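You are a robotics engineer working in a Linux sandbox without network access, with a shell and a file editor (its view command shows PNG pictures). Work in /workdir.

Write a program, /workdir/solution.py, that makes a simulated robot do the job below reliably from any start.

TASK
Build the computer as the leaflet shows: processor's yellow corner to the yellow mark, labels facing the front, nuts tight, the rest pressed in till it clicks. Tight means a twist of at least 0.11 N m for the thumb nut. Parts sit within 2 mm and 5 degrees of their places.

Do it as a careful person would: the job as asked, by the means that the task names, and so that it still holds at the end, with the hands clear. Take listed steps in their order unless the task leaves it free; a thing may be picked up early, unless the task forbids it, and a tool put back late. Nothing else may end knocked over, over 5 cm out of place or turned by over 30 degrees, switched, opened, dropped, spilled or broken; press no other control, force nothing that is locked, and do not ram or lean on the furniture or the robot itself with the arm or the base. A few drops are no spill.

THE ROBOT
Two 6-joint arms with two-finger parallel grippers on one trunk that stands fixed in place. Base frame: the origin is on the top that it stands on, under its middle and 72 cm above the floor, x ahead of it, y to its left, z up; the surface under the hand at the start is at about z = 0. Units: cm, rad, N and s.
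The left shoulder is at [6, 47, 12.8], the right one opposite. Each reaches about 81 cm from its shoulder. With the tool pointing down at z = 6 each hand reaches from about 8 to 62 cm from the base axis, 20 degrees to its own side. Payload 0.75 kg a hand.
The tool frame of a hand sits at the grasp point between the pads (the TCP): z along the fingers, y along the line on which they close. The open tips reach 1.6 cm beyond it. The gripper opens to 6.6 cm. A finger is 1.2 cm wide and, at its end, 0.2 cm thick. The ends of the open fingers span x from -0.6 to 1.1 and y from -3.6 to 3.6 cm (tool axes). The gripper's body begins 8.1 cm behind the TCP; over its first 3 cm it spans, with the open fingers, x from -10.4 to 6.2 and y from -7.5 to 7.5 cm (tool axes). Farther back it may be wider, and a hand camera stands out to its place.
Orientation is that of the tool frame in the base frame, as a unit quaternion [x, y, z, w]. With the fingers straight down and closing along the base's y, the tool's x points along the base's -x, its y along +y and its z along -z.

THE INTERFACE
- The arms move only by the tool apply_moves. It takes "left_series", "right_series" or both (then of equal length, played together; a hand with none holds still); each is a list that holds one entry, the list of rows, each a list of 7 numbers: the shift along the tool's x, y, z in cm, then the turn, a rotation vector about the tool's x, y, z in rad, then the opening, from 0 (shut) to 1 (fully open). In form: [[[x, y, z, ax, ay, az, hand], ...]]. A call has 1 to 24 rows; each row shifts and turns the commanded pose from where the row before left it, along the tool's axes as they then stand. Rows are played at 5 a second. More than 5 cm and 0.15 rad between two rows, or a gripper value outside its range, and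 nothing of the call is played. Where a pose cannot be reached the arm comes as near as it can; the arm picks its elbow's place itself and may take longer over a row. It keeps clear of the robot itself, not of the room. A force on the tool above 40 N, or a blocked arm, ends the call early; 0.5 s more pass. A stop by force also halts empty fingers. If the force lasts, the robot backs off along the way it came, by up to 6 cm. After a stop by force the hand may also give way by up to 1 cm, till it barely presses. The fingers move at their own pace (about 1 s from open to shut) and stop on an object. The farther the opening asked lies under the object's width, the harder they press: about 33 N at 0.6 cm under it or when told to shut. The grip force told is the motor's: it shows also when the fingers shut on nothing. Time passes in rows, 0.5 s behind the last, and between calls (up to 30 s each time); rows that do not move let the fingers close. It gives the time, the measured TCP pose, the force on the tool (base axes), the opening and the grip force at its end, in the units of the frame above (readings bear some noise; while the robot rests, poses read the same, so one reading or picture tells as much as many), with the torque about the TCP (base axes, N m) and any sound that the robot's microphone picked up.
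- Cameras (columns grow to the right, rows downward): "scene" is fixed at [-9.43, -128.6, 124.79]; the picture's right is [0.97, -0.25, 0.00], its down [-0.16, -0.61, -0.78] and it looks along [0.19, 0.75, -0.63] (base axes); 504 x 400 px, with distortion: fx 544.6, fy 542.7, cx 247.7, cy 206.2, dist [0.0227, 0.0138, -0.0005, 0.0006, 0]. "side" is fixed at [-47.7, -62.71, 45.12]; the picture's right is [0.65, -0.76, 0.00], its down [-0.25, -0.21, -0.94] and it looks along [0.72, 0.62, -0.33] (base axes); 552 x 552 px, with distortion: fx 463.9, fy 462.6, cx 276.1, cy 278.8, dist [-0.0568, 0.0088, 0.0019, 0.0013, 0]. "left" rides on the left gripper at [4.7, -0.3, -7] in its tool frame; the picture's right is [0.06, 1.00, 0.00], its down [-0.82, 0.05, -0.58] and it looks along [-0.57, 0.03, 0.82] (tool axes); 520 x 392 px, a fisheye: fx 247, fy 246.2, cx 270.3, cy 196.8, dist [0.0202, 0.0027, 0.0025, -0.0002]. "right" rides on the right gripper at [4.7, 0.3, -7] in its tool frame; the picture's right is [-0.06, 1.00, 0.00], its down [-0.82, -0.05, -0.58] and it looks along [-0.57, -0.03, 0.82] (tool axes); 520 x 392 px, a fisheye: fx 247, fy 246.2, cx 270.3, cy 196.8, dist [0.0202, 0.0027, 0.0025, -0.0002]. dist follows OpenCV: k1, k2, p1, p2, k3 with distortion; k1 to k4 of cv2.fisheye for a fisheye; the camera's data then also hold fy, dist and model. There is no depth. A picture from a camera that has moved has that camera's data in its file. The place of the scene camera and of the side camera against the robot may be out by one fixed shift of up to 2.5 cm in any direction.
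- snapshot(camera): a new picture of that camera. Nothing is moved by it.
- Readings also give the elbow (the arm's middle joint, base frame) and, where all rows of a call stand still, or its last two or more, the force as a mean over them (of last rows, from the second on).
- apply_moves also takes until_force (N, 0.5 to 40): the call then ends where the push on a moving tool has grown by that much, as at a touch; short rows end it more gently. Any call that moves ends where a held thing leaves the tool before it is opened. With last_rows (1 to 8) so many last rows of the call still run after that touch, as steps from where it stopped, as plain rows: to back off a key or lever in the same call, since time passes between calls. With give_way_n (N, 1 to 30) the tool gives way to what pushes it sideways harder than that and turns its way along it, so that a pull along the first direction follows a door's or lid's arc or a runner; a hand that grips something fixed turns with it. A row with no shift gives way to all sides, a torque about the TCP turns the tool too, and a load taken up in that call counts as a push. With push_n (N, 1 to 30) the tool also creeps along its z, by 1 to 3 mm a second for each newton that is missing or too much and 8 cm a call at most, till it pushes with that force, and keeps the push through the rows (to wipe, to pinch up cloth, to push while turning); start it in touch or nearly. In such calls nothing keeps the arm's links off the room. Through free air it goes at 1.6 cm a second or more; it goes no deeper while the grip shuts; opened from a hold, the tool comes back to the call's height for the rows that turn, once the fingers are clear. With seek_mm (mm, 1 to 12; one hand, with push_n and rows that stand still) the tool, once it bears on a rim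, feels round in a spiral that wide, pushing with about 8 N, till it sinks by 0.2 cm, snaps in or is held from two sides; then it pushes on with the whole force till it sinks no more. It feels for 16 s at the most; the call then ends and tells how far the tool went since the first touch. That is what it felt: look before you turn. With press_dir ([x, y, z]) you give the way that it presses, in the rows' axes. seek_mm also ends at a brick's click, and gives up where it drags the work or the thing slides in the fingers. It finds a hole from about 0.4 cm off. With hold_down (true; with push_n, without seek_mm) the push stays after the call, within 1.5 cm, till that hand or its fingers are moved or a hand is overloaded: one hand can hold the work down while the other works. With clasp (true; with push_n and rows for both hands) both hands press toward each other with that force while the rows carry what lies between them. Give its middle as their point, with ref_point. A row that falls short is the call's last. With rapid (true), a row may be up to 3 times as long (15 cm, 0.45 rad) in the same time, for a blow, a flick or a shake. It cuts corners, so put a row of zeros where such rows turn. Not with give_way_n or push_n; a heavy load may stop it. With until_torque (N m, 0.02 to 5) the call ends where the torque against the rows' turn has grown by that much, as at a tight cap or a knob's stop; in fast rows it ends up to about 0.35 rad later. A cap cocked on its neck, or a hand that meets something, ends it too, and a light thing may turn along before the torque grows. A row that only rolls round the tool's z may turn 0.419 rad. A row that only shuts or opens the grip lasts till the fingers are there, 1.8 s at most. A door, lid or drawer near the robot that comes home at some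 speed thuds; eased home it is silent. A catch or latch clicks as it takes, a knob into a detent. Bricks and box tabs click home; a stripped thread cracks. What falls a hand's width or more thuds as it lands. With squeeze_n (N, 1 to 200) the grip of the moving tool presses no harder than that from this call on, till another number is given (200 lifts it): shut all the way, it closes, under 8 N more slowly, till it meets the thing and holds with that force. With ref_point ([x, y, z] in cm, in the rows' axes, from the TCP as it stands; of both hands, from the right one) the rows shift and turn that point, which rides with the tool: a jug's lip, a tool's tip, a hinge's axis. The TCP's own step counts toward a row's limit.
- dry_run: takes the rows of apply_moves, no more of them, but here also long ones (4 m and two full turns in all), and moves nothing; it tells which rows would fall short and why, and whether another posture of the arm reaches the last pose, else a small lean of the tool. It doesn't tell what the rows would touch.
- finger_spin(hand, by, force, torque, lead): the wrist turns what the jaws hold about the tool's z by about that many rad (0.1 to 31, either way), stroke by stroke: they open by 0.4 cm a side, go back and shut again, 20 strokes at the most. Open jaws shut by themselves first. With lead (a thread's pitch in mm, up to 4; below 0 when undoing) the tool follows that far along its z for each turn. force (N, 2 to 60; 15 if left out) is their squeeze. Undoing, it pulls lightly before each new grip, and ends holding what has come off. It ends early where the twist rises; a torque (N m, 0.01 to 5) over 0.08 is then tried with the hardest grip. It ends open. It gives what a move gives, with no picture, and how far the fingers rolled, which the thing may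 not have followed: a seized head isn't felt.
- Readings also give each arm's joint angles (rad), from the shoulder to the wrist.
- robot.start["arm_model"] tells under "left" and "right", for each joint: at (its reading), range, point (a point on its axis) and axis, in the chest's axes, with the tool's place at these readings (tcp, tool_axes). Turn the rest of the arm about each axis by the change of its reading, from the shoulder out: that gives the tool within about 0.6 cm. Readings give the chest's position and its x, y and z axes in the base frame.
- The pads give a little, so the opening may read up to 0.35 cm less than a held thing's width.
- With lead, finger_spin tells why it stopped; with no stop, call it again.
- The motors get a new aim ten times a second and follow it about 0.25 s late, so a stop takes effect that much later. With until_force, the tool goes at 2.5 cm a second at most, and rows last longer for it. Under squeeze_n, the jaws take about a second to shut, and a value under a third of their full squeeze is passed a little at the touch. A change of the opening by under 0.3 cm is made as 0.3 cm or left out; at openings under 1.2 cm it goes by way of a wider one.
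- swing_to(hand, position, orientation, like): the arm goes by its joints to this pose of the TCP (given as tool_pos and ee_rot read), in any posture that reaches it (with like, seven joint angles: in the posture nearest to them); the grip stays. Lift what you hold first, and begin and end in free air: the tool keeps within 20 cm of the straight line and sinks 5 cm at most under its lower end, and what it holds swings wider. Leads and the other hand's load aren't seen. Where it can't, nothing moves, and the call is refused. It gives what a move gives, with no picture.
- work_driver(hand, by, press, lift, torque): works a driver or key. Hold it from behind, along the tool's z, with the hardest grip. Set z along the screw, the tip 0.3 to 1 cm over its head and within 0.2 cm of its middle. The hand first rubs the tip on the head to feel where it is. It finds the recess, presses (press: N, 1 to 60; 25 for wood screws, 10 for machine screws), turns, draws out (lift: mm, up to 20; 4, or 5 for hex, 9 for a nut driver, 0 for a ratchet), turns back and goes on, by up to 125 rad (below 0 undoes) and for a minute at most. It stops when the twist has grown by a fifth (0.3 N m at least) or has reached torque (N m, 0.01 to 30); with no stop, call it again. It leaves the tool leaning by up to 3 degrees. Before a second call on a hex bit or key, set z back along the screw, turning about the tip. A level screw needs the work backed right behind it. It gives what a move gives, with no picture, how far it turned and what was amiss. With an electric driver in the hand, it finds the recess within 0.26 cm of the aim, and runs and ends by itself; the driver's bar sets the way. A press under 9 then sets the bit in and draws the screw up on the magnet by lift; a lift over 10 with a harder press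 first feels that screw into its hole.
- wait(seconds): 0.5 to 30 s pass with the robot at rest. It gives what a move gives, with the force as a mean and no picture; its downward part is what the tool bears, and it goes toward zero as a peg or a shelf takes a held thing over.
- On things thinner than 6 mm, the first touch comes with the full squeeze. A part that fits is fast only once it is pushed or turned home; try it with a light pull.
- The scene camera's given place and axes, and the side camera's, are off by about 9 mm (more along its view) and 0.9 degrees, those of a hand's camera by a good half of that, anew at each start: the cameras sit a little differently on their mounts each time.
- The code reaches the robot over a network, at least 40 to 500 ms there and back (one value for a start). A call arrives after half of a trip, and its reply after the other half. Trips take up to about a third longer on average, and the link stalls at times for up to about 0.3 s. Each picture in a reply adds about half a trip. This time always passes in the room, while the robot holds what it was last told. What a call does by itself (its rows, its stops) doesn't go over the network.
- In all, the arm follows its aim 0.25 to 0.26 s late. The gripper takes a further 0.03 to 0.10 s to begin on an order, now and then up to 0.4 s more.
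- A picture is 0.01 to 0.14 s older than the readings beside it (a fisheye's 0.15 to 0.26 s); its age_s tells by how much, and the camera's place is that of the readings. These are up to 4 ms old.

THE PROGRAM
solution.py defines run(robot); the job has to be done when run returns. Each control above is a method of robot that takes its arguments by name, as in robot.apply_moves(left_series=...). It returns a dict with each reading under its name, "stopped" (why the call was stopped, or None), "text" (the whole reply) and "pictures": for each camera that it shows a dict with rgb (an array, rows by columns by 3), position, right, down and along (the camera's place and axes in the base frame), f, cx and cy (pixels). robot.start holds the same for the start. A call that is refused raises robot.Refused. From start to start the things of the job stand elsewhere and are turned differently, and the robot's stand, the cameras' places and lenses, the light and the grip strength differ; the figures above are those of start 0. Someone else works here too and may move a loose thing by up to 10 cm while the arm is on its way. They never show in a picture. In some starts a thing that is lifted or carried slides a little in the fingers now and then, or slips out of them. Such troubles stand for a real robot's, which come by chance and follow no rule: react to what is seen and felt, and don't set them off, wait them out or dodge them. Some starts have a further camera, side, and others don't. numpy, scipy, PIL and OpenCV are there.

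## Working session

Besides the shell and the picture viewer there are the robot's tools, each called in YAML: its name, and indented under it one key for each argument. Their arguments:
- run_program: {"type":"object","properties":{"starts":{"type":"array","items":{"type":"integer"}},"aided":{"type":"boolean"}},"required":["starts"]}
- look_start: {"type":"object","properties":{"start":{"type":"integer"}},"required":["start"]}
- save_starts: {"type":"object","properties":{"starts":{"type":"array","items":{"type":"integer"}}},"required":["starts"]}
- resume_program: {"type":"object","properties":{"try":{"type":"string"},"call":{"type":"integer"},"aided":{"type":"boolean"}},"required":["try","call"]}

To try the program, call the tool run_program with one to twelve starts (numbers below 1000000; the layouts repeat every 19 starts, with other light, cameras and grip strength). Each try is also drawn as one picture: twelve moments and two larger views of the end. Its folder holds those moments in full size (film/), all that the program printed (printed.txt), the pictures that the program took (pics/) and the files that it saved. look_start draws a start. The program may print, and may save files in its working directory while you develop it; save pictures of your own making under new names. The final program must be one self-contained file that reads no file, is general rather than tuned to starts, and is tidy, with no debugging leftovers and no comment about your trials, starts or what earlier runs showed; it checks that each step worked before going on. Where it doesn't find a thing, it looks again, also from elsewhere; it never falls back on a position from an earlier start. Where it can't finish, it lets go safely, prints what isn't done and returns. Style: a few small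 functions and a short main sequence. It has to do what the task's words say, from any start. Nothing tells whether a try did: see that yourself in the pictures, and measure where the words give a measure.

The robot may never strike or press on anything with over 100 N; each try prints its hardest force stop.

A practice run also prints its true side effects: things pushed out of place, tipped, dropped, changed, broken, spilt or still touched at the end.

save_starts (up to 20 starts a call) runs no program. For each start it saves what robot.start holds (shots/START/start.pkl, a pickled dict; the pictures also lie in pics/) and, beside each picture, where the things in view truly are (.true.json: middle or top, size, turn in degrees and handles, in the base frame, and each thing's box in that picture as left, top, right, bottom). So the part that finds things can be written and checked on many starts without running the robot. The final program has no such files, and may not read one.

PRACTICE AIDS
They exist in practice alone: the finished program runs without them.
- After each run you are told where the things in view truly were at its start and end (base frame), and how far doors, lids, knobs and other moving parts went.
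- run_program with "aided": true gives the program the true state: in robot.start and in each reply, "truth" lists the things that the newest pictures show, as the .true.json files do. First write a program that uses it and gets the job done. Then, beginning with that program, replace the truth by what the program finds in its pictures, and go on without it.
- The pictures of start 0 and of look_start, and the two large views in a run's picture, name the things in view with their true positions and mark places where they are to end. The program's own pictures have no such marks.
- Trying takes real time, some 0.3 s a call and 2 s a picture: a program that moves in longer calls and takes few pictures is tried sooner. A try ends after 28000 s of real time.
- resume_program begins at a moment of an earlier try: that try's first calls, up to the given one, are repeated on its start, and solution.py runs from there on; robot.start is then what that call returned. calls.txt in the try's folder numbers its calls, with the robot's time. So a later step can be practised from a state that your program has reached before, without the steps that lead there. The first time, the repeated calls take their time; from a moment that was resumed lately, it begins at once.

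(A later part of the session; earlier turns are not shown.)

```bash
cd /workdir; cat src/work.py
```

```text
from plan import *

import builtins; mark = lambda cell, tag: builtins.MARK(cell, tag)  # dbg


# ---------------------------------------------------------------- taking, passing and carrying parts

PAD, STROKE, NUT_GRIP, LEAN = TIP - 0.4 * Z, 2.85, 3.15, 3


def reach(arm, goal, step=2.5, exact=0.05):
    """Moves the tool straight to a pose, allowing for the error seen in the last pictures; it may touch down a little short of it."""
    goal, bias, heights = goal @ inv(arm.trim), arm.bias, []
    slack = np.clip(30 * arm.scatter(arm.joints)[2] - 0.12, 0, 0.2)
    for attempt in range(7):
        played = arm.line(goal, step)
        (far, angle), within = apart(arm.tool, goal), exact + 0.008 * attempt
        heights.append((arm.tool - goal)[2, 3] - slack)
        if played and far < 2 * within + slack / 2 and angle < 15 * within and np.hypot(*(arm.tool - goal)[:2, 3]) < within:
            return
        if not played or (attempt and min(heights) > 0.08 and sum(heights) > 0.5 and heights[-1] > heights[-2] - 0.1):
            note('    blocked', np.array(heights), (arm.tool - goal)[:3, 3], arm.reply['stopped'])  # dbg
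            arm.bias = bias * played
            arm.relax()
            if played and heights[-1] < 0.38:
                return
            raise Trouble(f"the {arm.side} hand was held up")


def press_in(arm, home, most):
    """Presses straight down toward a tool pose, harder and harder, until there is a click or the fingers slip past it."""
    force = 0
    while force <= most and not arm.clicked and (height := (arm.tool - home)[2, 3]) > -0.25:
        played = arm.line(shift(z=height - 0.15) @ home, push=-force * Z)
        note(f"  {force}N {(arm.tool - home)[:3, 3]}", 'CLICK' * arm.clicked, arm.reply['stopped'] or '', end='')  # dbg
        force += 4 * (height - (arm.tool - home)[2, 3] < 0.1) if played else 99
    note('')  # dbg
    arm.relax()


def hold(arm, part, at, loose):
    part.put(at, loose, 0.04, loose, 0.015, loose / 3, 0.015, holder=arm, pivot=PAD)
    arm.load, part.proofs = part, []


def close_on(arm, part, number, grasp):
    """Shuts the fingers on a part, which centres it between them; tells whether they hold it."""
    width, at = part.kind.grasps[1][number], held_at(part) if part.holder else part.at
    arm.grip(0)
    if not width - 0.5 < arm.width < width + 0.25:
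        note('    width', arm.width)  # dbg
        arm.grip(arm.width + 1.2)
        return False
    hold(arm, part, from_twist(to_twist(inv(arm.tool @ arm.trim) @ at @ grasp) * (1, 0, 1, 0, 1, 0)) @ inv(grasp), 0.15)
    part.grasp = number
    return True


def withdraw(arm):
    """Backs the open fingers off along their length, or upward where that is not possible."""
    tool = arm.tool @ arm.trim
    for goal in (tool @ shift(z=-3.5), shift(z=3.5) @ tool, tool @ shift(z=-2)):
        if np.all(np.isfinite(arm.straight(goal))):
            return reach(arm, goal, 1.2, 1)


def let_go(arm, gap):
    """Opens the fingers by a gap a side and backs off; the part is taken to stay where it is."""
    part, at = arm.load, held_at(arm.load)
    arm.grip(arm.width + 0.15 + 2 * gap)
    arm.load = None
    part.put(at, 0.2, 0.05)
    withdraw(arm)


def ease_out(arm):
    """Draws a part up out of its slot, rocking it a little so that it does not wedge."""
    tips = arm.tool @ shift(*TIP)
    poses = [shift(z=0.16 * row) @ tips @ turn(0, (2, 0, -2, 0)[row % 4]) @ shift(*-TIP) for row in range(14)]
    arm.follow(arm.ik(np.repeat(poses, 2, 0)))


def straddle(cell, arm, part, aim):
    """Lowers the open fingers around a part; where their tips come close to what it lies on, they feel their way down onto that."""
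    def headroom(tool):
        points = hand_points(tool, arm.width)
        return (points[:, 2] - cell.ground([part]).height(points)).min()

    grounded = headroom(aim) < 0.1 and carry(aim, TIP)[2] < 0.9
    reach(arm, aim @ shift(z=-1.2), 1.2, 0.12)
    reach(arm, shift(z=0.25 * grounded) @ aim, 1.5, 0.07)
    note('    straddle', round(headroom(aim), 2), (arm.tool @ arm.trim - aim)[:3, 3], end='')  # dbg
    if grounded:
        arm.clicked = False
        press_in(arm, shift(z=-0.2) @ aim @ inv(arm.trim), 4)
        part.put(shift(z=headroom(arm.tool @ arm.trim)) @ part.at, 0.3, 0.05)
    elif part.kind.lands:
        arm.line(shift(z=-0.1) @ arm.tool, push=-3 * Z)


def pick(cell, arm, part, shots, number, options):
    """Takes a lying part by the numbered grasp and lifts it."""
    grasp, opening = part.kind.grasps[0][number], part.kind.grasps[1][number] + 2 * options.gap[number]
    aim, middle = options.at[number] @ grasp, carry(part.at, part.shape.middle)
    part.tried.append(number)
    cell.clear_away(cell.other(arm))
    arm.grip(opening)
    cell.go(arm, arm.ik(aim @ shift(z=-3)))
    cell.widen(arm)
    part.put(options.at[number], 0.3, 0.05)
    if refine(cell, shots + cell.shoot(arm), part)[1] < 0.45 or np.linalg.norm(carry(part.at, part.shape.middle) - middle) > 0.6:
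        raise Trouble(f"the {part.name} is not where it was")
    part.put(min(part.at @ part.kind.alike, key=lambda at: apart(at @ grasp, aim)[1]), 0.3, 0.05)
    racked = part.mat and part.shape.high[2] > 1 and part.at[2, 2] > 0.8 and part in riders(cell, part.mat, part.mat.at)
    arm.grip(opening)
    straddle(cell, arm, part, part.at @ grasp)
    if not close_on(arm, part, number, grasp):
        withdraw(arm)
        raise Trouble(f"the {part.name} was missed")
    taken = arm.tool @ arm.trim
    if racked:
        ease_out(arm)
    reach(arm, shift(z=4) @ taken, 1.0, 1)
    if racked and not in_place(cell, cell.shoot(arm), part.mat)[0]:
        arm.line(taken @ inv(arm.trim), 0.5, 0 * Z)
        let_go(arm, options.gap[number])
        raise Trouble(f"the {part.name} stuck in its holder")
    part.tried.pop()
    measure_held(cell, part, [arm], keep=True)


def search_hand(cell, shots, part):
    """Tries where a part may have slid to between the pads."""
    evidence, tool = [Evidence(shot, staged(shot, known(cell, [part]))) for shot in shots], part.holder.tool @ part.holder.trim
    slides = [tool @ shift(*PAD + RANDOM.normal(size=3) * (0.5, 0, 0.5)) @ turn(1, RANDOM.normal() * 12) @ shift(*-PAD) @ part.at for _ in range(300)]
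    off = to_twist(shift(*-PAD) @ inv(tool) @ match(evidence, part.shape, np.array(slides), 0.2, 0.04)[0] @ inv(part.at) @ shift(*PAD))
    return shift(*PAD) @ from_twist(off * (1, 0, 1, 0, 1, 0)) @ shift(*-PAD) @ part.at


def measure_held(cell, part, arms, keep=False):
    """Measures how a part sits in the hand, also by the pictures kept of it unless it has slid since; gives the new ones."""
    arm, shots = part.holder, cell.shoot(*arms)
    if arm.width < part.kind.grasps[1][part.grasp] - 0.5:
        raise Trouble(f"the {part.name} has slipped out")

    def test(reaches):
        return hits([outline for outline in measure(cell, part.proofs + shots, part, reaches) if outline.shot in shots], part)

    found, at = test((7, 4, 3, 2)), part.at
    for search in (False, True):
        if found.mean() < 0.6:
            steady = dict(vars(part))
            hold(arm, part, search_hand(cell, shots, part) if search else at, 0.4)
            slid = test((12, 7, 4, 3, 2))
            slid.sum() >= 1.25 * found.sum() + 12 and note('    slid?', search, found.sum(), len(found), slid.sum(), len(slid), to_twist(inv(at) @ part.at))  # dbg
            if slid.sum() < 1.25 * found.sum() + 12:
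                vars(part).update(steady)
                slid = test((3, 2))
            found = slid
    part.proofs += shots * keep
    (keep or found.mean() < .6) and note('    held', found.sum(), len(found), carry(inv(part.at), TIP), to_twist(inv(part.at) @ inv(part.kind.grasps[0][part.grasp]))[3:] * 57)  # dbg
    if found.mean() < 0.25 and len(found) > 60:
        raise Trouble(f"the {part.name} is not seen in the hand")
    return shots


def watch(cell, part, shunned=()):
    """Takes the free hand to where its camera tells most of a held part."""
    arm, watcher, foot = part.holder, cell.other(part.holder), held_at(part)[None, :3, 3]
    choices = np.concatenate([cell.viewpoints(watcher, foot, near, near + 8, cell.figure(arm) + list(shunned), 30, 15) for near in (13, 21, 29)])
    cell.go(watcher, telling(cell, watcher, part, choices, insight(cell, arm, None, part)))
    cell.widen(watcher)


def inspect(cell, part):
    """Measures a held part afresh, over the bare table."""
    arm = part.holder
    cell.clear_away(cell.other(arm))
    cell.go(arm, arm.ik(shift(z=4) @ resting(cell, part) @ inv(part.at)))
    watch(cell, part)
    hold(arm, part, part.at, 0.3)
    measure_held(cell, part, cell.arms, keep=True)
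    cell.clear_away(cell.other(arm))


def hand_over(cell, part, number):
    """Passes the held part to the other hand, which takes it by the numbered grasp."""
    giver, taker = part.holder, cell.other(part.holder)
    grasp, width = (column[number] for column in part.kind.grasps[:2])
    at = meeting(cell, part, giver, inv(part.at), grasp)
    if at is None:
        raise Trouble(f"no place to pass the {part.name} on")
    cell.clear_away(taker)
    cell.go(giver, giver.ik(at @ inv(part.at)))
    taker.grip(width + 2.4)
    cell.go(taker, taker.ik(held_at(part) @ grasp @ shift(z=-5)))
    for back, gap, exact in ((2.2, 1.2, 0.15), (0, 0.7, 0.1)):
        measure_held(cell, part, cell.arms)
        taker.grip(width + 2 * gap)
        reach(taker, held_at(part) @ grasp @ shift(z=-back), 1.2, exact)
    if not close_on(taker, part, number, grasp):
        withdraw(taker)
        raise Trouble(f"the {part.name} was missed in passing it on")
    giver.load = None
    giver.grip(giver.width + 1.4)
    withdraw(giver)
    measure_held(cell, part, cell.arms, keep=True)


def set_down(cell, part, at, gap):
    """Stands the held part on the table."""
    arm, tool = part.holder, at @ inv(part.at)
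    cell.go(arm, arm.ik(shift(z=2.5) @ tool))
    reach(arm, shift(z=0.7) @ tool, 1.2, 0.2)
    arm.line(tool, 0.4, -2 * Z)
    let_go(arm, gap)
    part.grasp = part.grasp if at[2, 2] > 0.96 else None


# ---------------------------------------------------------------- fitting parts

def check_hold(part, planned):
    """Makes sure that a part sits in the hand about as by the planned grasp."""
    slide, angle = apart(planned @ shift(*TIP), inv(part.at) @ shift(*TIP))
    if slide > 0.8 or angle > 11:
        raise Trouble(f"the {part.name} has slid in the fingers")


def line_up(cell, part, seat, planned):
    """Brings a held part right over its seat (in the board's frame), watched by both cameras."""
    arm, over = part.holder, lambda height: shift(z=part.kind.entry + height) @ cell.board.at @ seat @ inv(part.at)
    cell.go(arm, arm.ik(over(1.6)))
    watch(cell, part, cell.figure(arm, arm.ik(over(-part.kind.entry))))
    for attempt in range(6):
        shots = measure_held(cell, part, cell.arms)
        if not attempt and find_again(cell, shots, cell.board):
            raise Trouble("the board has been moved")
        check_hold(part, planned)
        off = to_twist(inv(over(0.35) @ part.at) @ held_at(part))
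        if attempt and np.hypot(*off[:2]) < 0.05 + 0.01 * attempt and np.linalg.norm(off[3:]) < 0.015 + 0.002 * attempt:
            break
        reach(arm, over(0.35), 1.0)
    note('  lined', attempt, off[:3], np.degrees(off[3:]).round(1))  # dbg


def insert(cell, part, seat):
    """Lowers a lined-up part into its socket and pushes it as far as the hold allows."""
    arm, goal = part.holder, cell.board.at @ seat
    arm.clicked, home = False, goal @ inv(arm.trim @ part.at)
    arm.line(shift(z=max(part.kind.entry - 0.4, 0)) @ home, 0.5, 0 * Z)
    note('    entered', (held_at(part) - goal)[:3, 3], end='')  # dbg
    press_in(arm, home, part.kind.push)
    if not arm.clicked and part.kind.entry > 0.5 and part.kind.push > 12:
        measure_held(cell, part, cell.arms)
        note('    after', to_twist(inv(goal) @ held_at(part)) * (1, 1, 1, 57, 57, 57))  # dbg
    if not arm.clicked and part.kind.entry > 0.5 and (held_at(part) - goal)[2, 3] > part.kind.entry - 0.17:
        reach(arm, shift(z=1.5) @ arm.tool @ arm.trim, 1.0, 1)
        raise Trouble(f"the {part.name} did not go in")


def deliver(cell, part, shots):
    """Takes a part to its seat and fastens it, or takes it one leg nearer; tells whether it is fast."""
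    plan, final = next_leg(cell, part)
    note(part.name, ''.join(arm.side[0] for arm, _ in plan.chain), round(plan.cost, 1), 'tilt', round(np.degrees(np.arccos(min(plan.steepness, 1)))), '' if final else 'relay')  # dbg
    planned = part.grasps[0][plan.chain[-1][1]]
    if not part.holder:
        pick(cell, plan.chain[0][0], part, shots, plan.chain[0][1], plan.pick)
    for _, number in plan.chain[1:]:
        hand_over(cell, part, number)
    check_hold(part, planned)
    if not final:
        set_down(cell, part, plan.goal, plan.gap)
        return False
    seat = inv(cell.board.at) @ plan.goal
    line_up(cell, part, seat, planned)
    mark(cell, 'over')  # dbg
    arm, part.presses = part.holder, 0
    insert(cell, part, seat)
    let_go(arm, plan.gap)
    mark(cell, 'let')  # dbg
    return (arm.clicked and part.kind.presser is not None) or fasten(cell, part)


def hover(cell, part, tools, width, rise):
    """Takes the better placed hand, open, to just above the best of some tool poses (part's frame); gives the arm and that pose."""
    poses = (seating(cell, part) @ part.kind.alike)[:, None] @ tools
    poses = shift(z=np.clip(offset(cell, part)[1], 0, part.kind.entry)) @ poses[poses[..., 2, 2] < -0.85]
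    costs = [access(cell, arm, cell.board.at @ poses, np.full(len(poses), width), cell.ground([part]), rise)[0] + 10 * poses[:, 2, 2] for arm in cell.arms]
    side, number = np.unravel_index(np.argmin(costs), np.shape(costs))
    if not np.isfinite(costs[side][number]):
        raise Trouble(f"no way to get at the {part.name}")
    arm = cell.arms[side]
    cell.clear_away(cell.other(arm))
    cell.go(arm, arm.ik(shift(z=rise) @ cell.board.at @ poses[number]))
    cell.widen(arm)
    measure(cell, cell.shoot(arm), None, (8, 5, 3, 2))
    return arm, cell.board.at @ poses[number]


def press_home(cell, part):
    """Presses a part that lies in its socket with two fingertips; tells whether it clicked."""
    spot, axis, spread = part.kind.presser
    arm, aim = hover(cell, part, pose(np.roll(np.eye(3), axis - 1, 0), spot + 0.4 * Z) @ SWIVELS @ shift(*-TIP), spread, 2.8)
    arm.grip(spread)
    reach(arm, aim, 1.0, 0.1)
    arm.clicked = False
    arm.line(shift(z=-0.4) @ arm.tool, 0.5, 0 * Z)
    press_in(arm, shift(z=part.seat[2, 3] + spot[2] - carry(aim, TIP)[2]) @ aim @ inv(arm.trim), 32)
    withdraw(arm)
    return arm.clicked


def take_nut(arm, aim, squeeze):
    """Winds the open hand back and grips the head of a nut anew."""
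    arm.grip(2.7)
    arm.roll(-STROKE)
    for attempt in range(4):
        off = (arm.tool - aim)[:3, 3]
        if attempt or np.hypot(*off[:2]) > 0.16 or abs(off[2]) > 0.35:
            reach(arm, aim, 1.0, 0.09)
        arm.grip(0, squeeze_n=squeeze)
        if 1.55 < arm.width < 2.0 and abs((arm.tool - aim)[2, 3]) < 0.5:
            return
        arm.grip(2.7)
    raise Trouble("the thumb nut was missed")


def twist_tight(arm):
    """Turns a seated nut on slowly, till the fingers slip on it; gives the twist (N m) that it took, less the wrist's friction."""
    twists = []
    for _ in range(9):
        arm.roll(arm.aim[5] + 0.08, 0.03, 2)
        twists.append(arm.twist() - 0.035)
    note('    twists', np.array(twists), arm.width)  # dbg
    return np.sort(twists)[-3:].mean()


def tighten(cell, part):
    """Takes a nut that stands on its stud from straight above and turns it, stroke by stroke; tells whether it is tight."""
    leans = np.concatenate([turn(1, lean)[None] for lean in (0, LEAN)])
    arm, aim = hover(cell, part, shift(z=NUT_GRIP) @ leans @ DOWN @ shift(z=-TIP[2]), 1.77, 1.9)
    aim, travel, arm.trim = aim @ inv(arm.trim), aim[2, 3] - part.seat[2, 3] - NUT_GRIP - TIP[2], np.eye(4)
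    aim = aim @ turn(2, np.degrees(arm.offset.value[5] - STROKE - arm.ik(aim)[5]))
    arm.grip(2.7)
    arm.roll(-STROKE)
    reach(arm, shift(z=1.4) @ aim, 1.0, 0.14)
    note('    lean', np.degrees(np.arccos(-aim[2, 2])).round(1), 'j3', arm.ik(aim)[2].round(2))  # dbg
    seated, firm = False, 0
    try:
        for stroke in range(18):
            head = shift(z=-min(0.06 * stroke, travel)) @ aim
            if seated:
                take_nut(arm, head @ shift(x=-0.28), 200)
                twist = twist_tight(arm)
                seated, firm = twist > 0.06, firm + (twist > 0.125)
                if firm == 2:
                    break
            else:
                take_nut(arm, head @ shift(x=-0.1), 22)
                arm.line(shift(z=-0.06) @ arm.tool, push=-2 * Z)
                seated = not arm.roll(STROKE, until_torque=0.08)
                arm.relax()
                note(f"    {stroke} {arm.read[5]:.1f} {arm.tool[2, 3] - head[2, 3]:.2f}", end='')  # dbg
        return seated
    finally:
        arm.grip(2.7, squeeze_n=200)
        withdraw(arm)


def fasten(cell, part):
    """Presses or screws home a part that lies loose at its seat; tells whether that was done."""
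    part.presses += 1
    return tighten(cell, part) if part.shape is NUT else part.kind.presser and press_home(cell, part)


def seating(cell, part):
    """The seat of a part in the board's frame, turned as the part lies."""
    return min(part.seat @ part.kind.alike, key=lambda seat: apart(cell.board.at @ seat, part.at)[1])


def offset(cell, part):
    """How a lying part is off its seat: sideways and upward (cm) and in angle (degrees)."""
    off = inv(cell.board.at @ seating(cell, part)) @ part.at
    return np.hypot(*off[:2, 3]), off[2, 3], np.degrees(np.arccos(min(off[2, 2], 1))) if part.kind.alike is ROUND else apart(off, np.eye(4))[1]


def advance(cell, part):
    """Takes the next step with a part, by where it is; tells whether it is built in."""
    if part.holder:
        inspect(cell, part)
        return deliver(cell, part, None)
    if part.shape is NUT and 0 < part.presses < 3:
        return fasten(cell, part)
    shots = pinpoint(cell, part)
    if part.shape is BEEPER and not part.presses:
        tell_ends(cell, part, shots)
    aside, up, angle = offset(cell, part)
    if aside < 3: note('  seen', np.array([aside, up, angle]))  # dbg
    if part.kind.play:
        return np.all(np.less((aside, up, angle), part.kind.play)) or deliver(cell, part, shots)
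    if part.presses > 1 and part.kind.presser and np.all(np.less((aside, up, angle), (0.2, 0.15, 5))):
        return True
    jammed = part.presses > 1 and up > 0.2 and part.shape is not NUT
    return fasten(cell, part) if aside < 0.35 and up < part.kind.entry + 0.2 and angle < 10 and not jammed else deliver(cell, part, shots)


def recover(cell):
    """Notes what has been lost from the hands, and backs them off from what they are close to."""
    for arm in cell.arms:
        part = arm.load
        if part and (arm.lost or arm.width < part.kind.grasps[1][part.grasp] - 0.5):
            part.put(shift(*held_at(part)[:2, 3]), 1)
            arm.load = None
        arm.lost = False
        if cell.room(arm, arm.joints[None], cell.ground()) < 1:
            with contextlib.suppress(Trouble):
                reach(arm, shift(z=2) @ arm.tool @ arm.trim, 1.0, 1) if arm.load else withdraw(arm)


def install(cell, part):
    """Builds one part in; from then on it counts as a piece of the board."""
    for attempt in range(14):
        try:
            if part.holder and attempt % 4 == 3 and part.kind.stands:
                set_down(cell, part, resting(cell, part), 0.5)
            if advance(cell, part):
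                at = seating(cell, part)
                cell.board.shape, part.base = Shape(*cell.board.shape.solids, *[solid.moved(at) for solid in part.shape.solids]), None
                return
        except Trouble as trouble:
            print(f"{part.name}: trying again, as {trouble}")
            note(f"!! {trouble}", [arm.reply['stopped'] for arm in cell.arms]); mark(cell, 'trouble')  # dbg
            recover(cell)
    raise Trouble(f"the {part.name} could not be built in")


def retire(cell):
    """Empties both hands and takes them out of the way."""
    for arm in cell.arms:
        with contextlib.suppress(Trouble):
            if arm.load:
                set_down(cell, arm.load, resting(cell, arm.load), 0.5)
            cell.clear_away(arm)
            cell.widen(arm)


# ---------------------------------------------------------------- the job

def run(robot):
    cell = Cell(robot)
    missing = list(cell.parts)
    try:
        survey(cell)
        while missing:
            install(cell, missing[0])
            missing.pop(0)
        print("All parts are built in.")
    except (Trouble, robot.Refused) as trouble:
        print(f"Stopping, as {trouble}. Not built in: {', '.join(part.name for part in missing)}.")
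    retire(cell)
```

```bash
cd /workdir; cat src/plan.py
```

```text
from finder import *


# ---------------------------------------------------------------- choosing grasps

GAPS = (0.8, 0.45, 0.2)


def held_at(part):
    return part.holder.tool @ part.holder.trim @ part.at


def strain(arm, q):
    """A cost for postures near the arm's limits."""
    read = q - arm.offset.value
    margin = np.minimum(read - JOINT_LOW, JOINT_HIGH - read)
    cost = ((1 - margin / (0.3, 0.15, 0.7, 0.5, 0.2, 0.3)).clip(0) ** 2).sum(-1) * 3 + 0.15 * read[..., 3] ** 2
    return np.where(arm.reaches(q), cost, np.inf)


def access(cell, arm, tools, widths, ground, lift, touch=0.3):
    """For tool poses at which fingers close or open: a cost, and how far (a side) they can be open.

    The hand must be able to rise by lift; touch is how much too low the tips may be for what is under them.
    """
    q = arm.ik(tools)
    cost = np.max([strain(arm, q), strain(arm, arm.ik(shift(z=lift) @ tools)), strain(arm, arm.ik(tools @ shift(z=-min(lift, 3))))], 0)
    cost, gap = cost + np.where(tools[:, 2, 2] < 0.1, 6 * (1 + tools[:, 2, 2]), np.inf), np.zeros(len(tools))
    tried = np.flatnonzero(np.isfinite(cost))
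    if len(tried):
        rooms = [np.minimum(*(cell.room(arm, at, ground, np.minimum(widths[tried] + 2 * g, FULL_WIDTH), [], loaded=False)
                              for at in (q[tried], arm.ik(tools[tried] @ shift(z=-1.6))))) for g in GAPS]
        rooms = np.minimum.accumulate(rooms[::-1])[::-1]
        costs = np.where(rooms > -0.3 - touch / 2, 6 * (0.3 - rooms).clip(0) + 50 * (-rooms - touch).clip(0), np.inf) + np.array([[0], [0.4], [1.5]])
        cost[tried], gap[tried] = cost[tried] + costs.min(0), np.take(GAPS, costs.argmin(0))
    return cost, gap


class Options:
    """How well an arm can use each grasp of a part at a pose, and under which of its like turns."""

    def __init__(self, cell, arm, part, at, lift, touch):
        tools, widths, _ = part.grasps
        poses = at @ part.kind.alike
        cost, gap = (a.reshape(len(poses), -1) for a in access(
            cell, arm, (poses[:, None] @ tools).reshape(-1, 4, 4), np.tile(widths, len(poses)), cell.ground([part]), lift, touch))
        gap = np.minimum(gap, 0.2) if part.kind.lands else gap
        self.at, self.cost, self.gap = poses[cost.argmin(0)], cost.min(0), gap[cost.argmin(0), np.arange(len(tools))]


def companions(part, one):
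    """A cost for each grasp as the second hand's, while a hand holds by the given one."""
    tools, widths, costs = part.grasps
    clear = (outside(hand_shapes(tools[one], widths[one] + 1.2), hand_points(tools, widths + 1.2)) - 0.6 * HAND_PADS).min(1)
    back = (outside(hand_shapes(np.eye(4), widths.max()), carry(inv(tools) @ tools[one], HAND.frame_points(3.2))) - 0.8).min(1)
    return np.where((clear > 0.15) & (back > 0), 2 * (1.2 - clear).clip(0) + tools[:, :3, 2] @ tools[one, :3, 2] + 1, np.inf)


def meeting(cell, part, giver, held, taken):
    """A pose of the part in which two hands can hold it by the given grasps; None if there is none."""
    taker, n = cell.other(giver), 3000
    poses = pose(Rotation.random(n, random_state=RANDOM).as_matrix(), RANDOM.uniform((14, -8, 13), (34, 8, 24), (n, 3))) @ shift(*-part.shape.middle)
    joints = {arm: np.array([arm.ik(poses @ grasp @ shift(z=back)) for back in (0, -5)]) for arm, grasp in ((giver, held), (taker, taken))}
    cost = sum(strain(arm, q).max(0) for arm, q in joints.items()) + 0.1 * poses[:, 2, 3]
    for i in np.argsort(cost)[:40]:
        if np.isfinite(cost[i]) and all(cell.room(arm, q[:, i], cell.ground([part]), 4.0, [], 2.0, False).min() > 1 for arm, q in joints.items()):
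            return poses[i]
    return None


def chains(cell, part, first, last):
    """Sequences of (arm, grasp number) from the first costs to the last ones, with their costs."""
    costs = part.kind.grasps[2]
    mates = functools.cache(lambda one: companions(part, one))
    cheapest = lambda cost: [i for i in np.argsort(cost)[:8] if np.isfinite(cost[i])]
    for arm in cell.arms:
        total = first[arm] + last[arm] + 2 * costs
        yield from ((total[i], [(arm, i)]) for i in cheapest(total))
    if min(np.min(first[arm] + last[arm] + 2 * costs) for arm in cell.arms) < 10 or part.shape.high.max() < 3:
        return
    for arm in cell.arms:
        other = cell.other(arm)
        for i in cheapest(first[arm] + costs):
            total = first[arm][i] + costs[i] + mates(i) + last[other] + 2 * costs + 6
            yield from ((total[j], [(arm, i), (other, j)]) for j in cheapest(total)[:2])
            for k in cheapest(last[arm] + 2 * costs)[:3]:
                total = first[arm][i] + costs[i] + mates(i) + 0.3 * costs + mates(k) + last[arm][k] + 2 * costs[k] + 11
                yield from ((total[j], [(arm, i), (other, j), (arm, k)]) for j in cheapest(total)[:1])


def bench(cell, part):
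    """A free spot on the table between the arms, as a pose of the part standing there."""
    spots = np.mgrid[9:46:1.0, -26:27:1.0, 0:1].reshape(3, -1).T
    radii = np.arange(0, 11.0, 0.5)
    heights = cell.ground([part]).height(spots[:, None, None] + radii[:, None, None] * ROUND[:, :3, 0]).max(-1)
    low, tall = (0.5 * (~np.logical_or.accumulate(heights > limit, 1)).sum(1) for limit in (0.05, 7))
    far = np.max([np.linalg.norm(spots - arm.root * (1, 1, 0), axis=1) for arm in cell.arms], 0)
    return shift(*spots[np.argmax(np.minimum(low, part.shape.high.max() + 4.5) + tall - 0.25 * far)])


def on_bench(cell, part, turned):
    """The poses in which a part, turned as given, touches the bare table."""
    turned = pose(turned[..., :3, :3]).reshape(-1, 4, 4) @ shift(*-part.shape.middle)
    return bench(cell, part) @ pose(at=np.outer(-carry(turned, part.shape.corners)[..., 2].min(1), Z)) @ turned


def resting(cell, part):
    """A pose on the bare table to which the hand can take its part, as upright as may be."""
    arm, poses = part.holder, on_bench(cell, part, ROUND[:, None] @ np.r_[KEYED, DOWN @ SWIVELS[:36] @ part.at])
    costs = access(cell, arm, poses @ inv(part.at), np.full(len(poses), arm.width), cell.ground([part]), 4)[0] + 8 * np.arccos(poses[:, 2, 2].clip(-1, 1))
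    if not np.isfinite(costs.min()):
        raise Trouble(f"no place to put the {part.name} down")
    return poses[costs.argmin()]


class Plan:
    """The cheapest workable sequence of grasps that takes a part from one pose (None: from the hand) to another."""

    def __init__(self, cell, part, start, goal, rise):
        tools, self.cost, self.steepness = part.grasps[0], np.inf, 0
        picks = {arm: Options(cell, arm, part, start, 4, 0) for arm in cell.arms if start is not None}
        places = {arm: Options(cell, arm, part, goal, rise, 0.3) for arm in cell.arms}
        first = {arm: picks[arm].cost + part.dislikes() if picks else np.where((np.arange(len(tools)) == part.grasp) & (arm is part.holder), 0, np.inf) for arm in cell.arms}
        for cost, chain in sorted(chains(cell, part, first, {arm: places[arm].cost for arm in cell.arms}), key=lambda c: c[0])[:25]:
            if all(meeting(cell, part, giver, tools[i], tools[j]) is not None for (giver, i), (_, j) in itertools.pairwise(chain)):
                (taker, _), (placer, last) = chain[0], chain[-1]
                self.cost, self.chain, self.pick, self.goal, self.gap = cost, chain, picks.get(taker), places[placer].at[last], places[placer].gap[last]
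                self.steepness = -(self.goal @ tools[last])[2, 2]
                return


def next_leg(cell, part):
    """A plan that takes a part to its seat, or first to a free spot on the table where that makes it much easier.

    A beeper that has fallen over is let go there tipped so far that it comes to rest a quarter turn nearer to upright.
    """
    seat, start = cell.board.at @ part.seat, None if part.holder else part.at
    best = direct = Plan(cell, part, start, seat, part.kind.entry + 2)
    cost = direct.cost - 1.0 + 20 * (part.shape is NUT and direct.steepness < 0.9)
    if cost > 3 and part.kind.stands:
        stops = [(stop, stop) for stop in on_bench(cell, part, ROUND[:24 // len(part.kind.alike):6])]
        lean = np.degrees(np.arccos(np.clip((held_at(part) if part.holder else part.at)[2, 2], -1, 1))) - 60
        if part.shape is BEEPER and lean > 0:
            stops = [(tipped, stops[0][0]) for tipped in on_bench(cell, part, ROUND[::4] @ turn(1, lean))]
        for release, stop in stops:
            first = Plan(cell, part, start, release, 3)
            total = first.cost + (Plan(cell, part, stop, seat, part.kind.entry + 2).cost if first.cost < cost else 0)
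            if total < cost:
                best, cost = first, total
    if not np.isfinite(best.cost) and start is not None:
        ways = lambda stop: sum(np.isfinite(Options(cell, arm, part, stop, 4, 0).cost).sum() for arm in cell.arms)
        stops = sorted(on_bench(cell, part, ROUND[::4] @ start), key=ways, reverse=True)
        best = next((plan for stop in stops if np.isfinite((plan := Plan(cell, part, start, stop, 3)).cost)), best)
    if not np.isfinite(best.cost):
        raise Trouble(f"no way to hold the {part.name}")
    return best, best is direct
```

```bash
cd /workdir; cat src/parts.py src/cell.py
```

```text
from space import *


# ---------------------------------------------------------------- the parts and the ways to hold them

ROUND = pose(rot(2, np.radians(np.arange(0, 360, 15))))
SQUARE, TWOFOLD, KEYED = ROUND[::6], ROUND[::12], ROUND[:1]
SWIVELS = np.concatenate([pose(rot(1, np.radians(np.arange(0, 360, 10)))) @ flip for flip in TWOFOLD])


class Kind:
    """A sort of part.

    alike: the turns under which it is the same. entry: how far above its seat it meets its socket.
    presser: the point and the spread (along x or y) of two fingertips that press it home.
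    grips: the point between the pads, the closing axis, the width, how far the tips pass that point, and a cost.
    """

    def __init__(self, name, shape, alike, entry, presser, *grips, push=28, lands=False, play=None):
        self.name, self.shape, self.alike, self.entry, self.presser, self.grips = name, shape, alike, entry, presser, grips
        self.push, self.lands, self.play, size = push, lands, play, shape.high - shape.low
        self.stands = size[:2].min() > 0.4 * size[2]

    def grasps(self):
        """Tool poses in the part's frame, with their widths and costs."""
        out, points = [], np.r_[self.shape.frame_points(0.5), self.shape.skin[0]]
        for spot, axis, width, depth, cost in self.grips:
            tools = pose(np.roll(np.eye(3), axis - 1, 0), spot) @ SWIVELS @ shift(*(depth * Z - TIP))
            free = outside(hand_shapes(np.eye(4), width + 0.2), carry(inv(tools), points)).min(1) > 0
            free &= (tools[:, 2, 2] < -0.93) | (self.shape.high[2] > 0.5)
            out += [(tool, width, cost) for tool in tools[free]]
        return [np.array(column) for column in zip(*out)]


KINDS = {kind.name: kind for kind in (
    Kind("beeper", BEEPER, ROUND, 0.45, ((0, 0, 1.2), 0, 0), ((0, 0, 0.85), 0, 1.2, 0.3, 0), ((0, 0, 0.8), 0, 1.2, 0.1, 1), push=12),
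    Kind("coin cell", COIN, ROUND, 0.3, ((0, 0, 0.31), 0, 0.8), ((0, 0, 0.15), 0, 2.0, 0.2, 0), push=-1),
    Kind("processor", PROCESSOR, KEYED, 0.2, None, *[((0, 0, 0.26), axis, 2.92, 0.04, 0) for axis in (0, 1)], push=4, lands=True, play=(0.16, 0.12, 3)),
    Kind("heat sink", SINK, TWOFOLD, 1.1, None, ((0, 0, 2.6), 0, 5.62, 0.7, 0), push=4, play=(0.22, 0.3, 4.5)),
    Kind("thumb nut", NUT, ROUND, 0.87, None, ((0, 0, 3.3), 0, 1.77, 0.5, 0), ((0, 0, 3.3), 0, 1.77, 0.2, 0.7), push=8),
    Kind("fan", FAN, SQUARE, 0.4, ((0, 0, 1.5), 0, 0.6), ((0, 0, 0.95), 0, 4.96, 0.4, 0)),
    Kind("memory stick", MEMORY, KEYED, 1.4, ((0, 0, 3.42), 1, 5),
         *[((0, y, 2.9), 0, 0.57, 0.55, abs(y)) for y in (0, -4, 4)], *[((0, y, 1.7), 2, 3.42, 0.2, 3) for y in (-2, 2)]),
    Kind("network card", NETWORK, KEYED, 0.8, ((0.65, 0, 5.58), 0, 2.5),
         *[((x, 0, z), 1, 0.16, 0.8, cost) for x, z, cost in ((0.3, 4.7, 0), (-1, 4.7, 1.5), (-2.6, 4.7, 3), (-2.6, 3.2, 3), (-2.6, 1.7, 3))],
         *[((x, 0, 2.82), 2, 5.58, depth, cost) for x in (1.5, -0.2) for depth, cost in ((0.75, 2), (0.45, 3))],
         *[((-2.3, 0, 3.18), 2, 4.86, depth, cost) for depth, cost in ((0.6, 2.5), (0.3, 3.5))],
         *[((3.5, 0.95, z), 0, 0.09, 0.5, 2) for z in (3.5, 5.4)]),
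    Kind("graphics card", GRAPHICS, KEYED, 0.8, ((1.2, 0, 6.42), 0, 5),
         *[((x, 0.71, 5.2), 1, 1.58, 1.0, abs(x - 0.6)) for x in (0.6, -4.5)], ((-0.5, 0.8, 3.78), 2, 4.8, 0.3, 3)),
    Kind("drive", DRIVE, KEYED, 2.25, ((0, 0, 10), 1, 4), *[((0, y, z), 0, 0.7, 1.1, abs(y)) for y, z in ((0, 8.7), (-2.3, 5), (2.3, 5))]))}


class Part(Body):
    """A part, its seat on the board, and where a holder offers it."""

    def __init__(self, name, seat, mat=None, home=None):
        super().__init__(name, KINDS[name].shape)
        self.kind, self.seat, self.mat, self.home = KINDS[name], shift(*seat), mat, home
        self.grasp, self.proofs, self.tried, self.presses = None, [], [], 0

    @property
    def grasps(self):
        """The ways to hold it, with the one in use as it truly is."""
        tools, widths, costs = self.kind.grasps
        used = (np.arange(len(tools)) == self.grasp) & (self.holder is not None)
        return np.where(used[:, None, None], inv(self.at), tools), widths, costs

    def dislikes(self):
        """A cost for each grasp that is like one by which the part was to be taken before."""
        tools = self.kind.grasps[0]
        return sum(1.5 * np.exp(-((tools - tools[number]) ** 2).sum((1, 2))) for number in self.tried)


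def kit(tray, rack):
    """All parts in the leaflet's order."""
    return [Part("beeper", (-8.0, 9.73, PCB)),
            Part("coin cell", (-6.59, 12.74, PCB + 0.1), tray, shift(-7.6, 1.7, 1.3)),
            Part("processor", (1.8, 0.7, PCB + 0.35), tray, shift(-7.5, 6.5, 1.3) @ turn(2, 80)),
            Part("heat sink", (1.8, 0.7, PCB + 0.72)),
            *[Part("thumb nut", (*STUDS[i], PCB + 1.33), tray, shift(-1.5, y, 0.6)) for i, y in ((0, -2), (3, 1.5), (1, 5), (2, 8.5))],
            Part("fan", (1.8, 0.7, PCB + 3.74)),
            *[Part("memory stick", (x, 1.11, PCB + 0.12), rack, shift(0, y, 0.6) @ turn(2, 90)) for x, y in ((-5.6, -7.25), (-7.8, -2.75))],
            Part("network card", (5.78, 13.74, PCB + 0.33), rack, shift(0, 1.75, 0.6)),
            Part("graphics card", (2.0, 9.84, PCB + 0.33), rack, shift(0, 6.7, 0.6)),
            *[Part("drive", (x, -11.0, PCB - 0.46), tray, shift(home, -6, 0.6)) for x, home in ((4, 7.1), (-4, 2.5))]]
from parts import *


# ---------------------------------------------------------------- the work cell: what is known, and moving and looking in it

class Cell:
    def __init__(self, robot):
        self.robot, self.arms = robot, [Arm(robot, side) for side in ("left", "right")]
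        self.fingers = {arm: [Finger(arm.side, sign) for sign in (1, -1)] for arm in self.arms}
        self.stand, self.desk, self.leaflet, self.board, self.tray, self.rack, self.haze = self.bodies = [
            Body(name, shape) for name, shape in dict(stand=STAND, desk=DESK, leaflet=LEAFLET, board=BOARD, tray=TRAY, rack=RACK, haze=HAZE).items()]
        self.stand.put(np.eye(4), 1)
        self.mapped, self.parts = (None, None), kit(self.tray, self.rack)
        self.bodies += self.parts

    def other(self, arm):
        return self.arms[arm is self.arms[0]]

    def lying(self, but=()):
        return [(body.shape, body.at) for body in self.bodies if body.base is not None and not body.holder and body not in but]

    def ground(self, but=()):
        placed = self.lying(but)
        key = np.round([at for _, at in placed], 2).tobytes()
        if key != self.mapped[0]:
            self.mapped = key, Ground(placed)
        return self.mapped[1]

    def figure(self, arm, q=None):
        """An arm and its load as (shape, pose) pairs."""
        q = arm.joints if q is None else q
        tool = arm.fk(q)
        return limbs(arm, q, arm.width, tool) + ([(arm.load.shape, tool @ arm.load.at)] if arm.load else [])

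    def room(self, *arguments, **options):
        return self.rooms(*arguments, **options).min(0)

    def rooms(self, arm, q, ground, width=None, others=None, drop=0.0, loaded=True):
        """For each row of joints, how far the arm and its load stay from the room, and how far from the other arm."""
        tools, joints, axes = arm.frames(q)
        forearm = joints[:, 2:3] + np.linspace(0, 1, 9)[:, None] * (joints[:, 3:4] - joints[:, 2:3])
        points, pads = [hand_points(tools, arm.width if width is None else width), forearm], [HAND_PADS, np.full(9, 1.5)]
        if arm.load and loaded:
            points.append(carry(tools @ arm.load.at, arm.load.shape.hull_points))
            pads.append(np.zeros(points[-1].shape[1]))
        points, pads = np.concatenate(points, 1), np.concatenate(pads)
        out = (ground.room(points - np.reshape(drop, (-1, 1, 1)) * Z) - pads).min(1)
        corner = joints[:, 2] + 0.2 * np.cross(joints[:, 2] - joints[:, 1], axes[:, 1])
        around = np.concatenate([forearm, corner[:, None]], 1)[:, None] + 2.5 * np.r_[np.eye(3), -Z[None]][:, None]
        out = np.minimum(out, ground.room(around).min((1, 2)) - 1.3)
        others = self.figure(self.other(arm)) if others is None else others
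        beside = np.minimum((outside(others, points) - pads).min(1), outside(others, forearm).min(1) - 5) if others else out + 9
        return np.array([out, beside])

    def route(self, arm, goal):
        """A free way of the joints to the goal, by way of raised poses where needed; None if there is none."""
        if not np.all(np.isfinite(goal)):
            return None
        ground, ends = self.ground(), np.array([arm.joints, goal])
        tools, tight = arm.fk(ends), np.maximum(self.rooms(arm, ends, ground), [(-9, -0.8), (-9, 0)])
        stops = [[q] for q in ends]
        for tool, vias in zip(tools, stops):
            back = unit((arm.shoulder - tool[:3, 3]) * (1, 1, 0))
            tries = arm.ik(np.array([shift(*(up * Z + inward * back - out * tool[:3, 2])) @ tool for up, inward, out in (
                (5, 0, 0), (0, 0, 5), (10, 0, 0), (8, 4, 0), (16, 0, 0), (14, 8, 0), (5, 0, 10), (22, 10, 0), (10, 18, 0))]))
            vias += list(tries[arm.reaches(tries)])

        @functools.cache
        def free(a, b):
            path = arm.swept(np.array(a), np.array(b), 1.5)
            spots = arm.fk(path)[:, :3, 3]
            gone = np.linalg.norm(spots[:, None] - tools[:, :3, 3], axis=-1) + 6 * np.abs(path[:, None] - ends).max(-1)
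            needed = np.minimum((tight[:, None] + 0.05 * gone).min(-1) - 0.2, 1.0)
            return np.all(self.rooms(arm, path, ground, drop=np.minimum(0.25 * gone.min(1), 2.5)) > needed)

        ways = [[ends[0], a, b, goal] for a in stops[0] for b in stops[1]] + [[ends[0], a, arm.ik(park(arm)), b, goal] for a in stops[0] for b in stops[1]]
        for way in sorted(ways, key=lambda way: np.abs(np.diff(way, axis=0) * (3, 3, 3, 1, 1, 1)).max(1).sum()):
            legs = [(a, b) for a, b in itertools.pairwise(way) if np.any(a != b)]
            if all(free(tuple(a), tuple(b)) for a, b in legs):
                return np.concatenate([part for a, b in legs for part in (arm.swept(a, b), [b])] or [[goal]])
        return None

    def go(self, arm, goal):
        path = self.route(arm, goal)
        if path is None and not self.other(arm).load:
            self.clear_away(self.other(arm))
            path = self.route(arm, goal)
        if path is None:
            raise Trouble(f"no free way for the {arm.side} arm")
        arm.trim = np.eye(4)
        if not arm.follow(path):
            raise Trouble(f"the {arm.side} arm was stopped: {arm.reply['stopped']}")

    def clear_away(self, arm):
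        path = self.route(arm, arm.ik(park(arm)))
        if path is not None and apart(arm.tool, park(arm))[0] > 2:
            arm.follow(path)

    def widen(self, arm):
        """Opens the fingers as far as there is room."""
        widths = np.linspace(FULL_WIDTH, arm.width, 5)
        rooms = self.room(arm, np.tile(arm.joints, (5, 1)), self.ground(), widths)
        width = widths[np.argmax(rooms > min(rooms[-1] - 0.01, 0.3))]
        if width > arm.width + 0.4:
            arm.grip(width)

    def free_hand(self, arm):
        """Readies a hand for looking: open, and with the other arm out of the way."""
        self.clear_away(self.other(arm))
        self.widen(arm)

    def shoot(self, *arms):
        reply = self.robot.wait(seconds=0.5)
        for arm in self.arms:
            arm.take(reply)
        stances = {arm.side: Stance(arm) for arm in self.arms}
        return [Shot(arm.side, stances).expose(self.robot.snapshot(camera=arm.side)["pictures"][arm.side]) for arm in arms]

    def viewpoints(self, arm, targets, near, far, others, count=70, lowest=22):
        """Joints of random free poses whose camera looks at one of the targets."""
        n = 2500
        look = np.einsum("nij,njk->nik", rot(1, RANDOM.uniform(-0.75, -0.1, n)), rot(0, RANDOM.uniform(-0.2, 0.2, n)))[..., 2]
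        turned = rot(2, RANDOM.uniform(-np.pi, np.pi, n)) @ rot(1, RANDOM.uniform(-1.1, 0.9, n)) @ rot(0, RANDOM.normal(0, 0.3, n)) @ DOWN[:3, :3]
        reach = (turned @ (arm.mount[:3, 3] + look * RANDOM.uniform(near, far, (n, 1)))[..., None])[..., 0]
        q = arm.ik(pose(turned, targets[RANDOM.integers(len(targets), size=n)] - reach))
        q = q[arm.reaches(q) & (np.abs(q[:, 3]) < 1.9) & ((turned @ look[..., None])[:, 2, 0] < -np.sin(np.radians(lowest)))][:4 * count]
        return q[self.room(arm, q, self.ground(), FULL_WIDTH, others, 1.5) > 1.0][:count] if len(q) else q

    def in_sight(self, arm, q, points, placed):
        """Which of the points the camera would see with the arm at q."""
        camera = arm.fk(q) @ arm.mount
        sight = points - camera[:3, 3]
        far = np.linalg.norm(sight, axis=1)
        free = trace(placed + hand_shapes(arm.fk(q), FULL_WIDTH), camera[:3, 3], sight / far[:, None])[0] > far - 0.3
        return free & arm.lens.inside(arm.lens.project(sight @ camera[:3, :3]), 15), sight

    def reachable(self, arm, choices, merits):
        """The best of some rows of joints to which there is a free way."""
        for number in np.argsort(merits)[::-1][:8]:
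            if np.isfinite(merits[number]) and self.route(arm, choices[number]) is not None:
                return choices[number]
        raise Trouble(f"no place for the {arm.side} hand to go")

    def look_from(self, arm, q):
        self.go(arm, q)
        self.widen(arm)
        return self.shoot(arm)[0]


def park(arm):
    side = np.sign(arm.root[1])
    return shift(27, 40 * side, 24) @ turn(2, -50 * side) @ DOWN


HAZE = Shape(box("unknown", -5, 75, -60, 60, 0, 13), Solid("unknown", [(x, y, z) for x, z in ((42, 0), (58, 28), (75, 28), (75, 0)) for y in (-32, 42)]))
```

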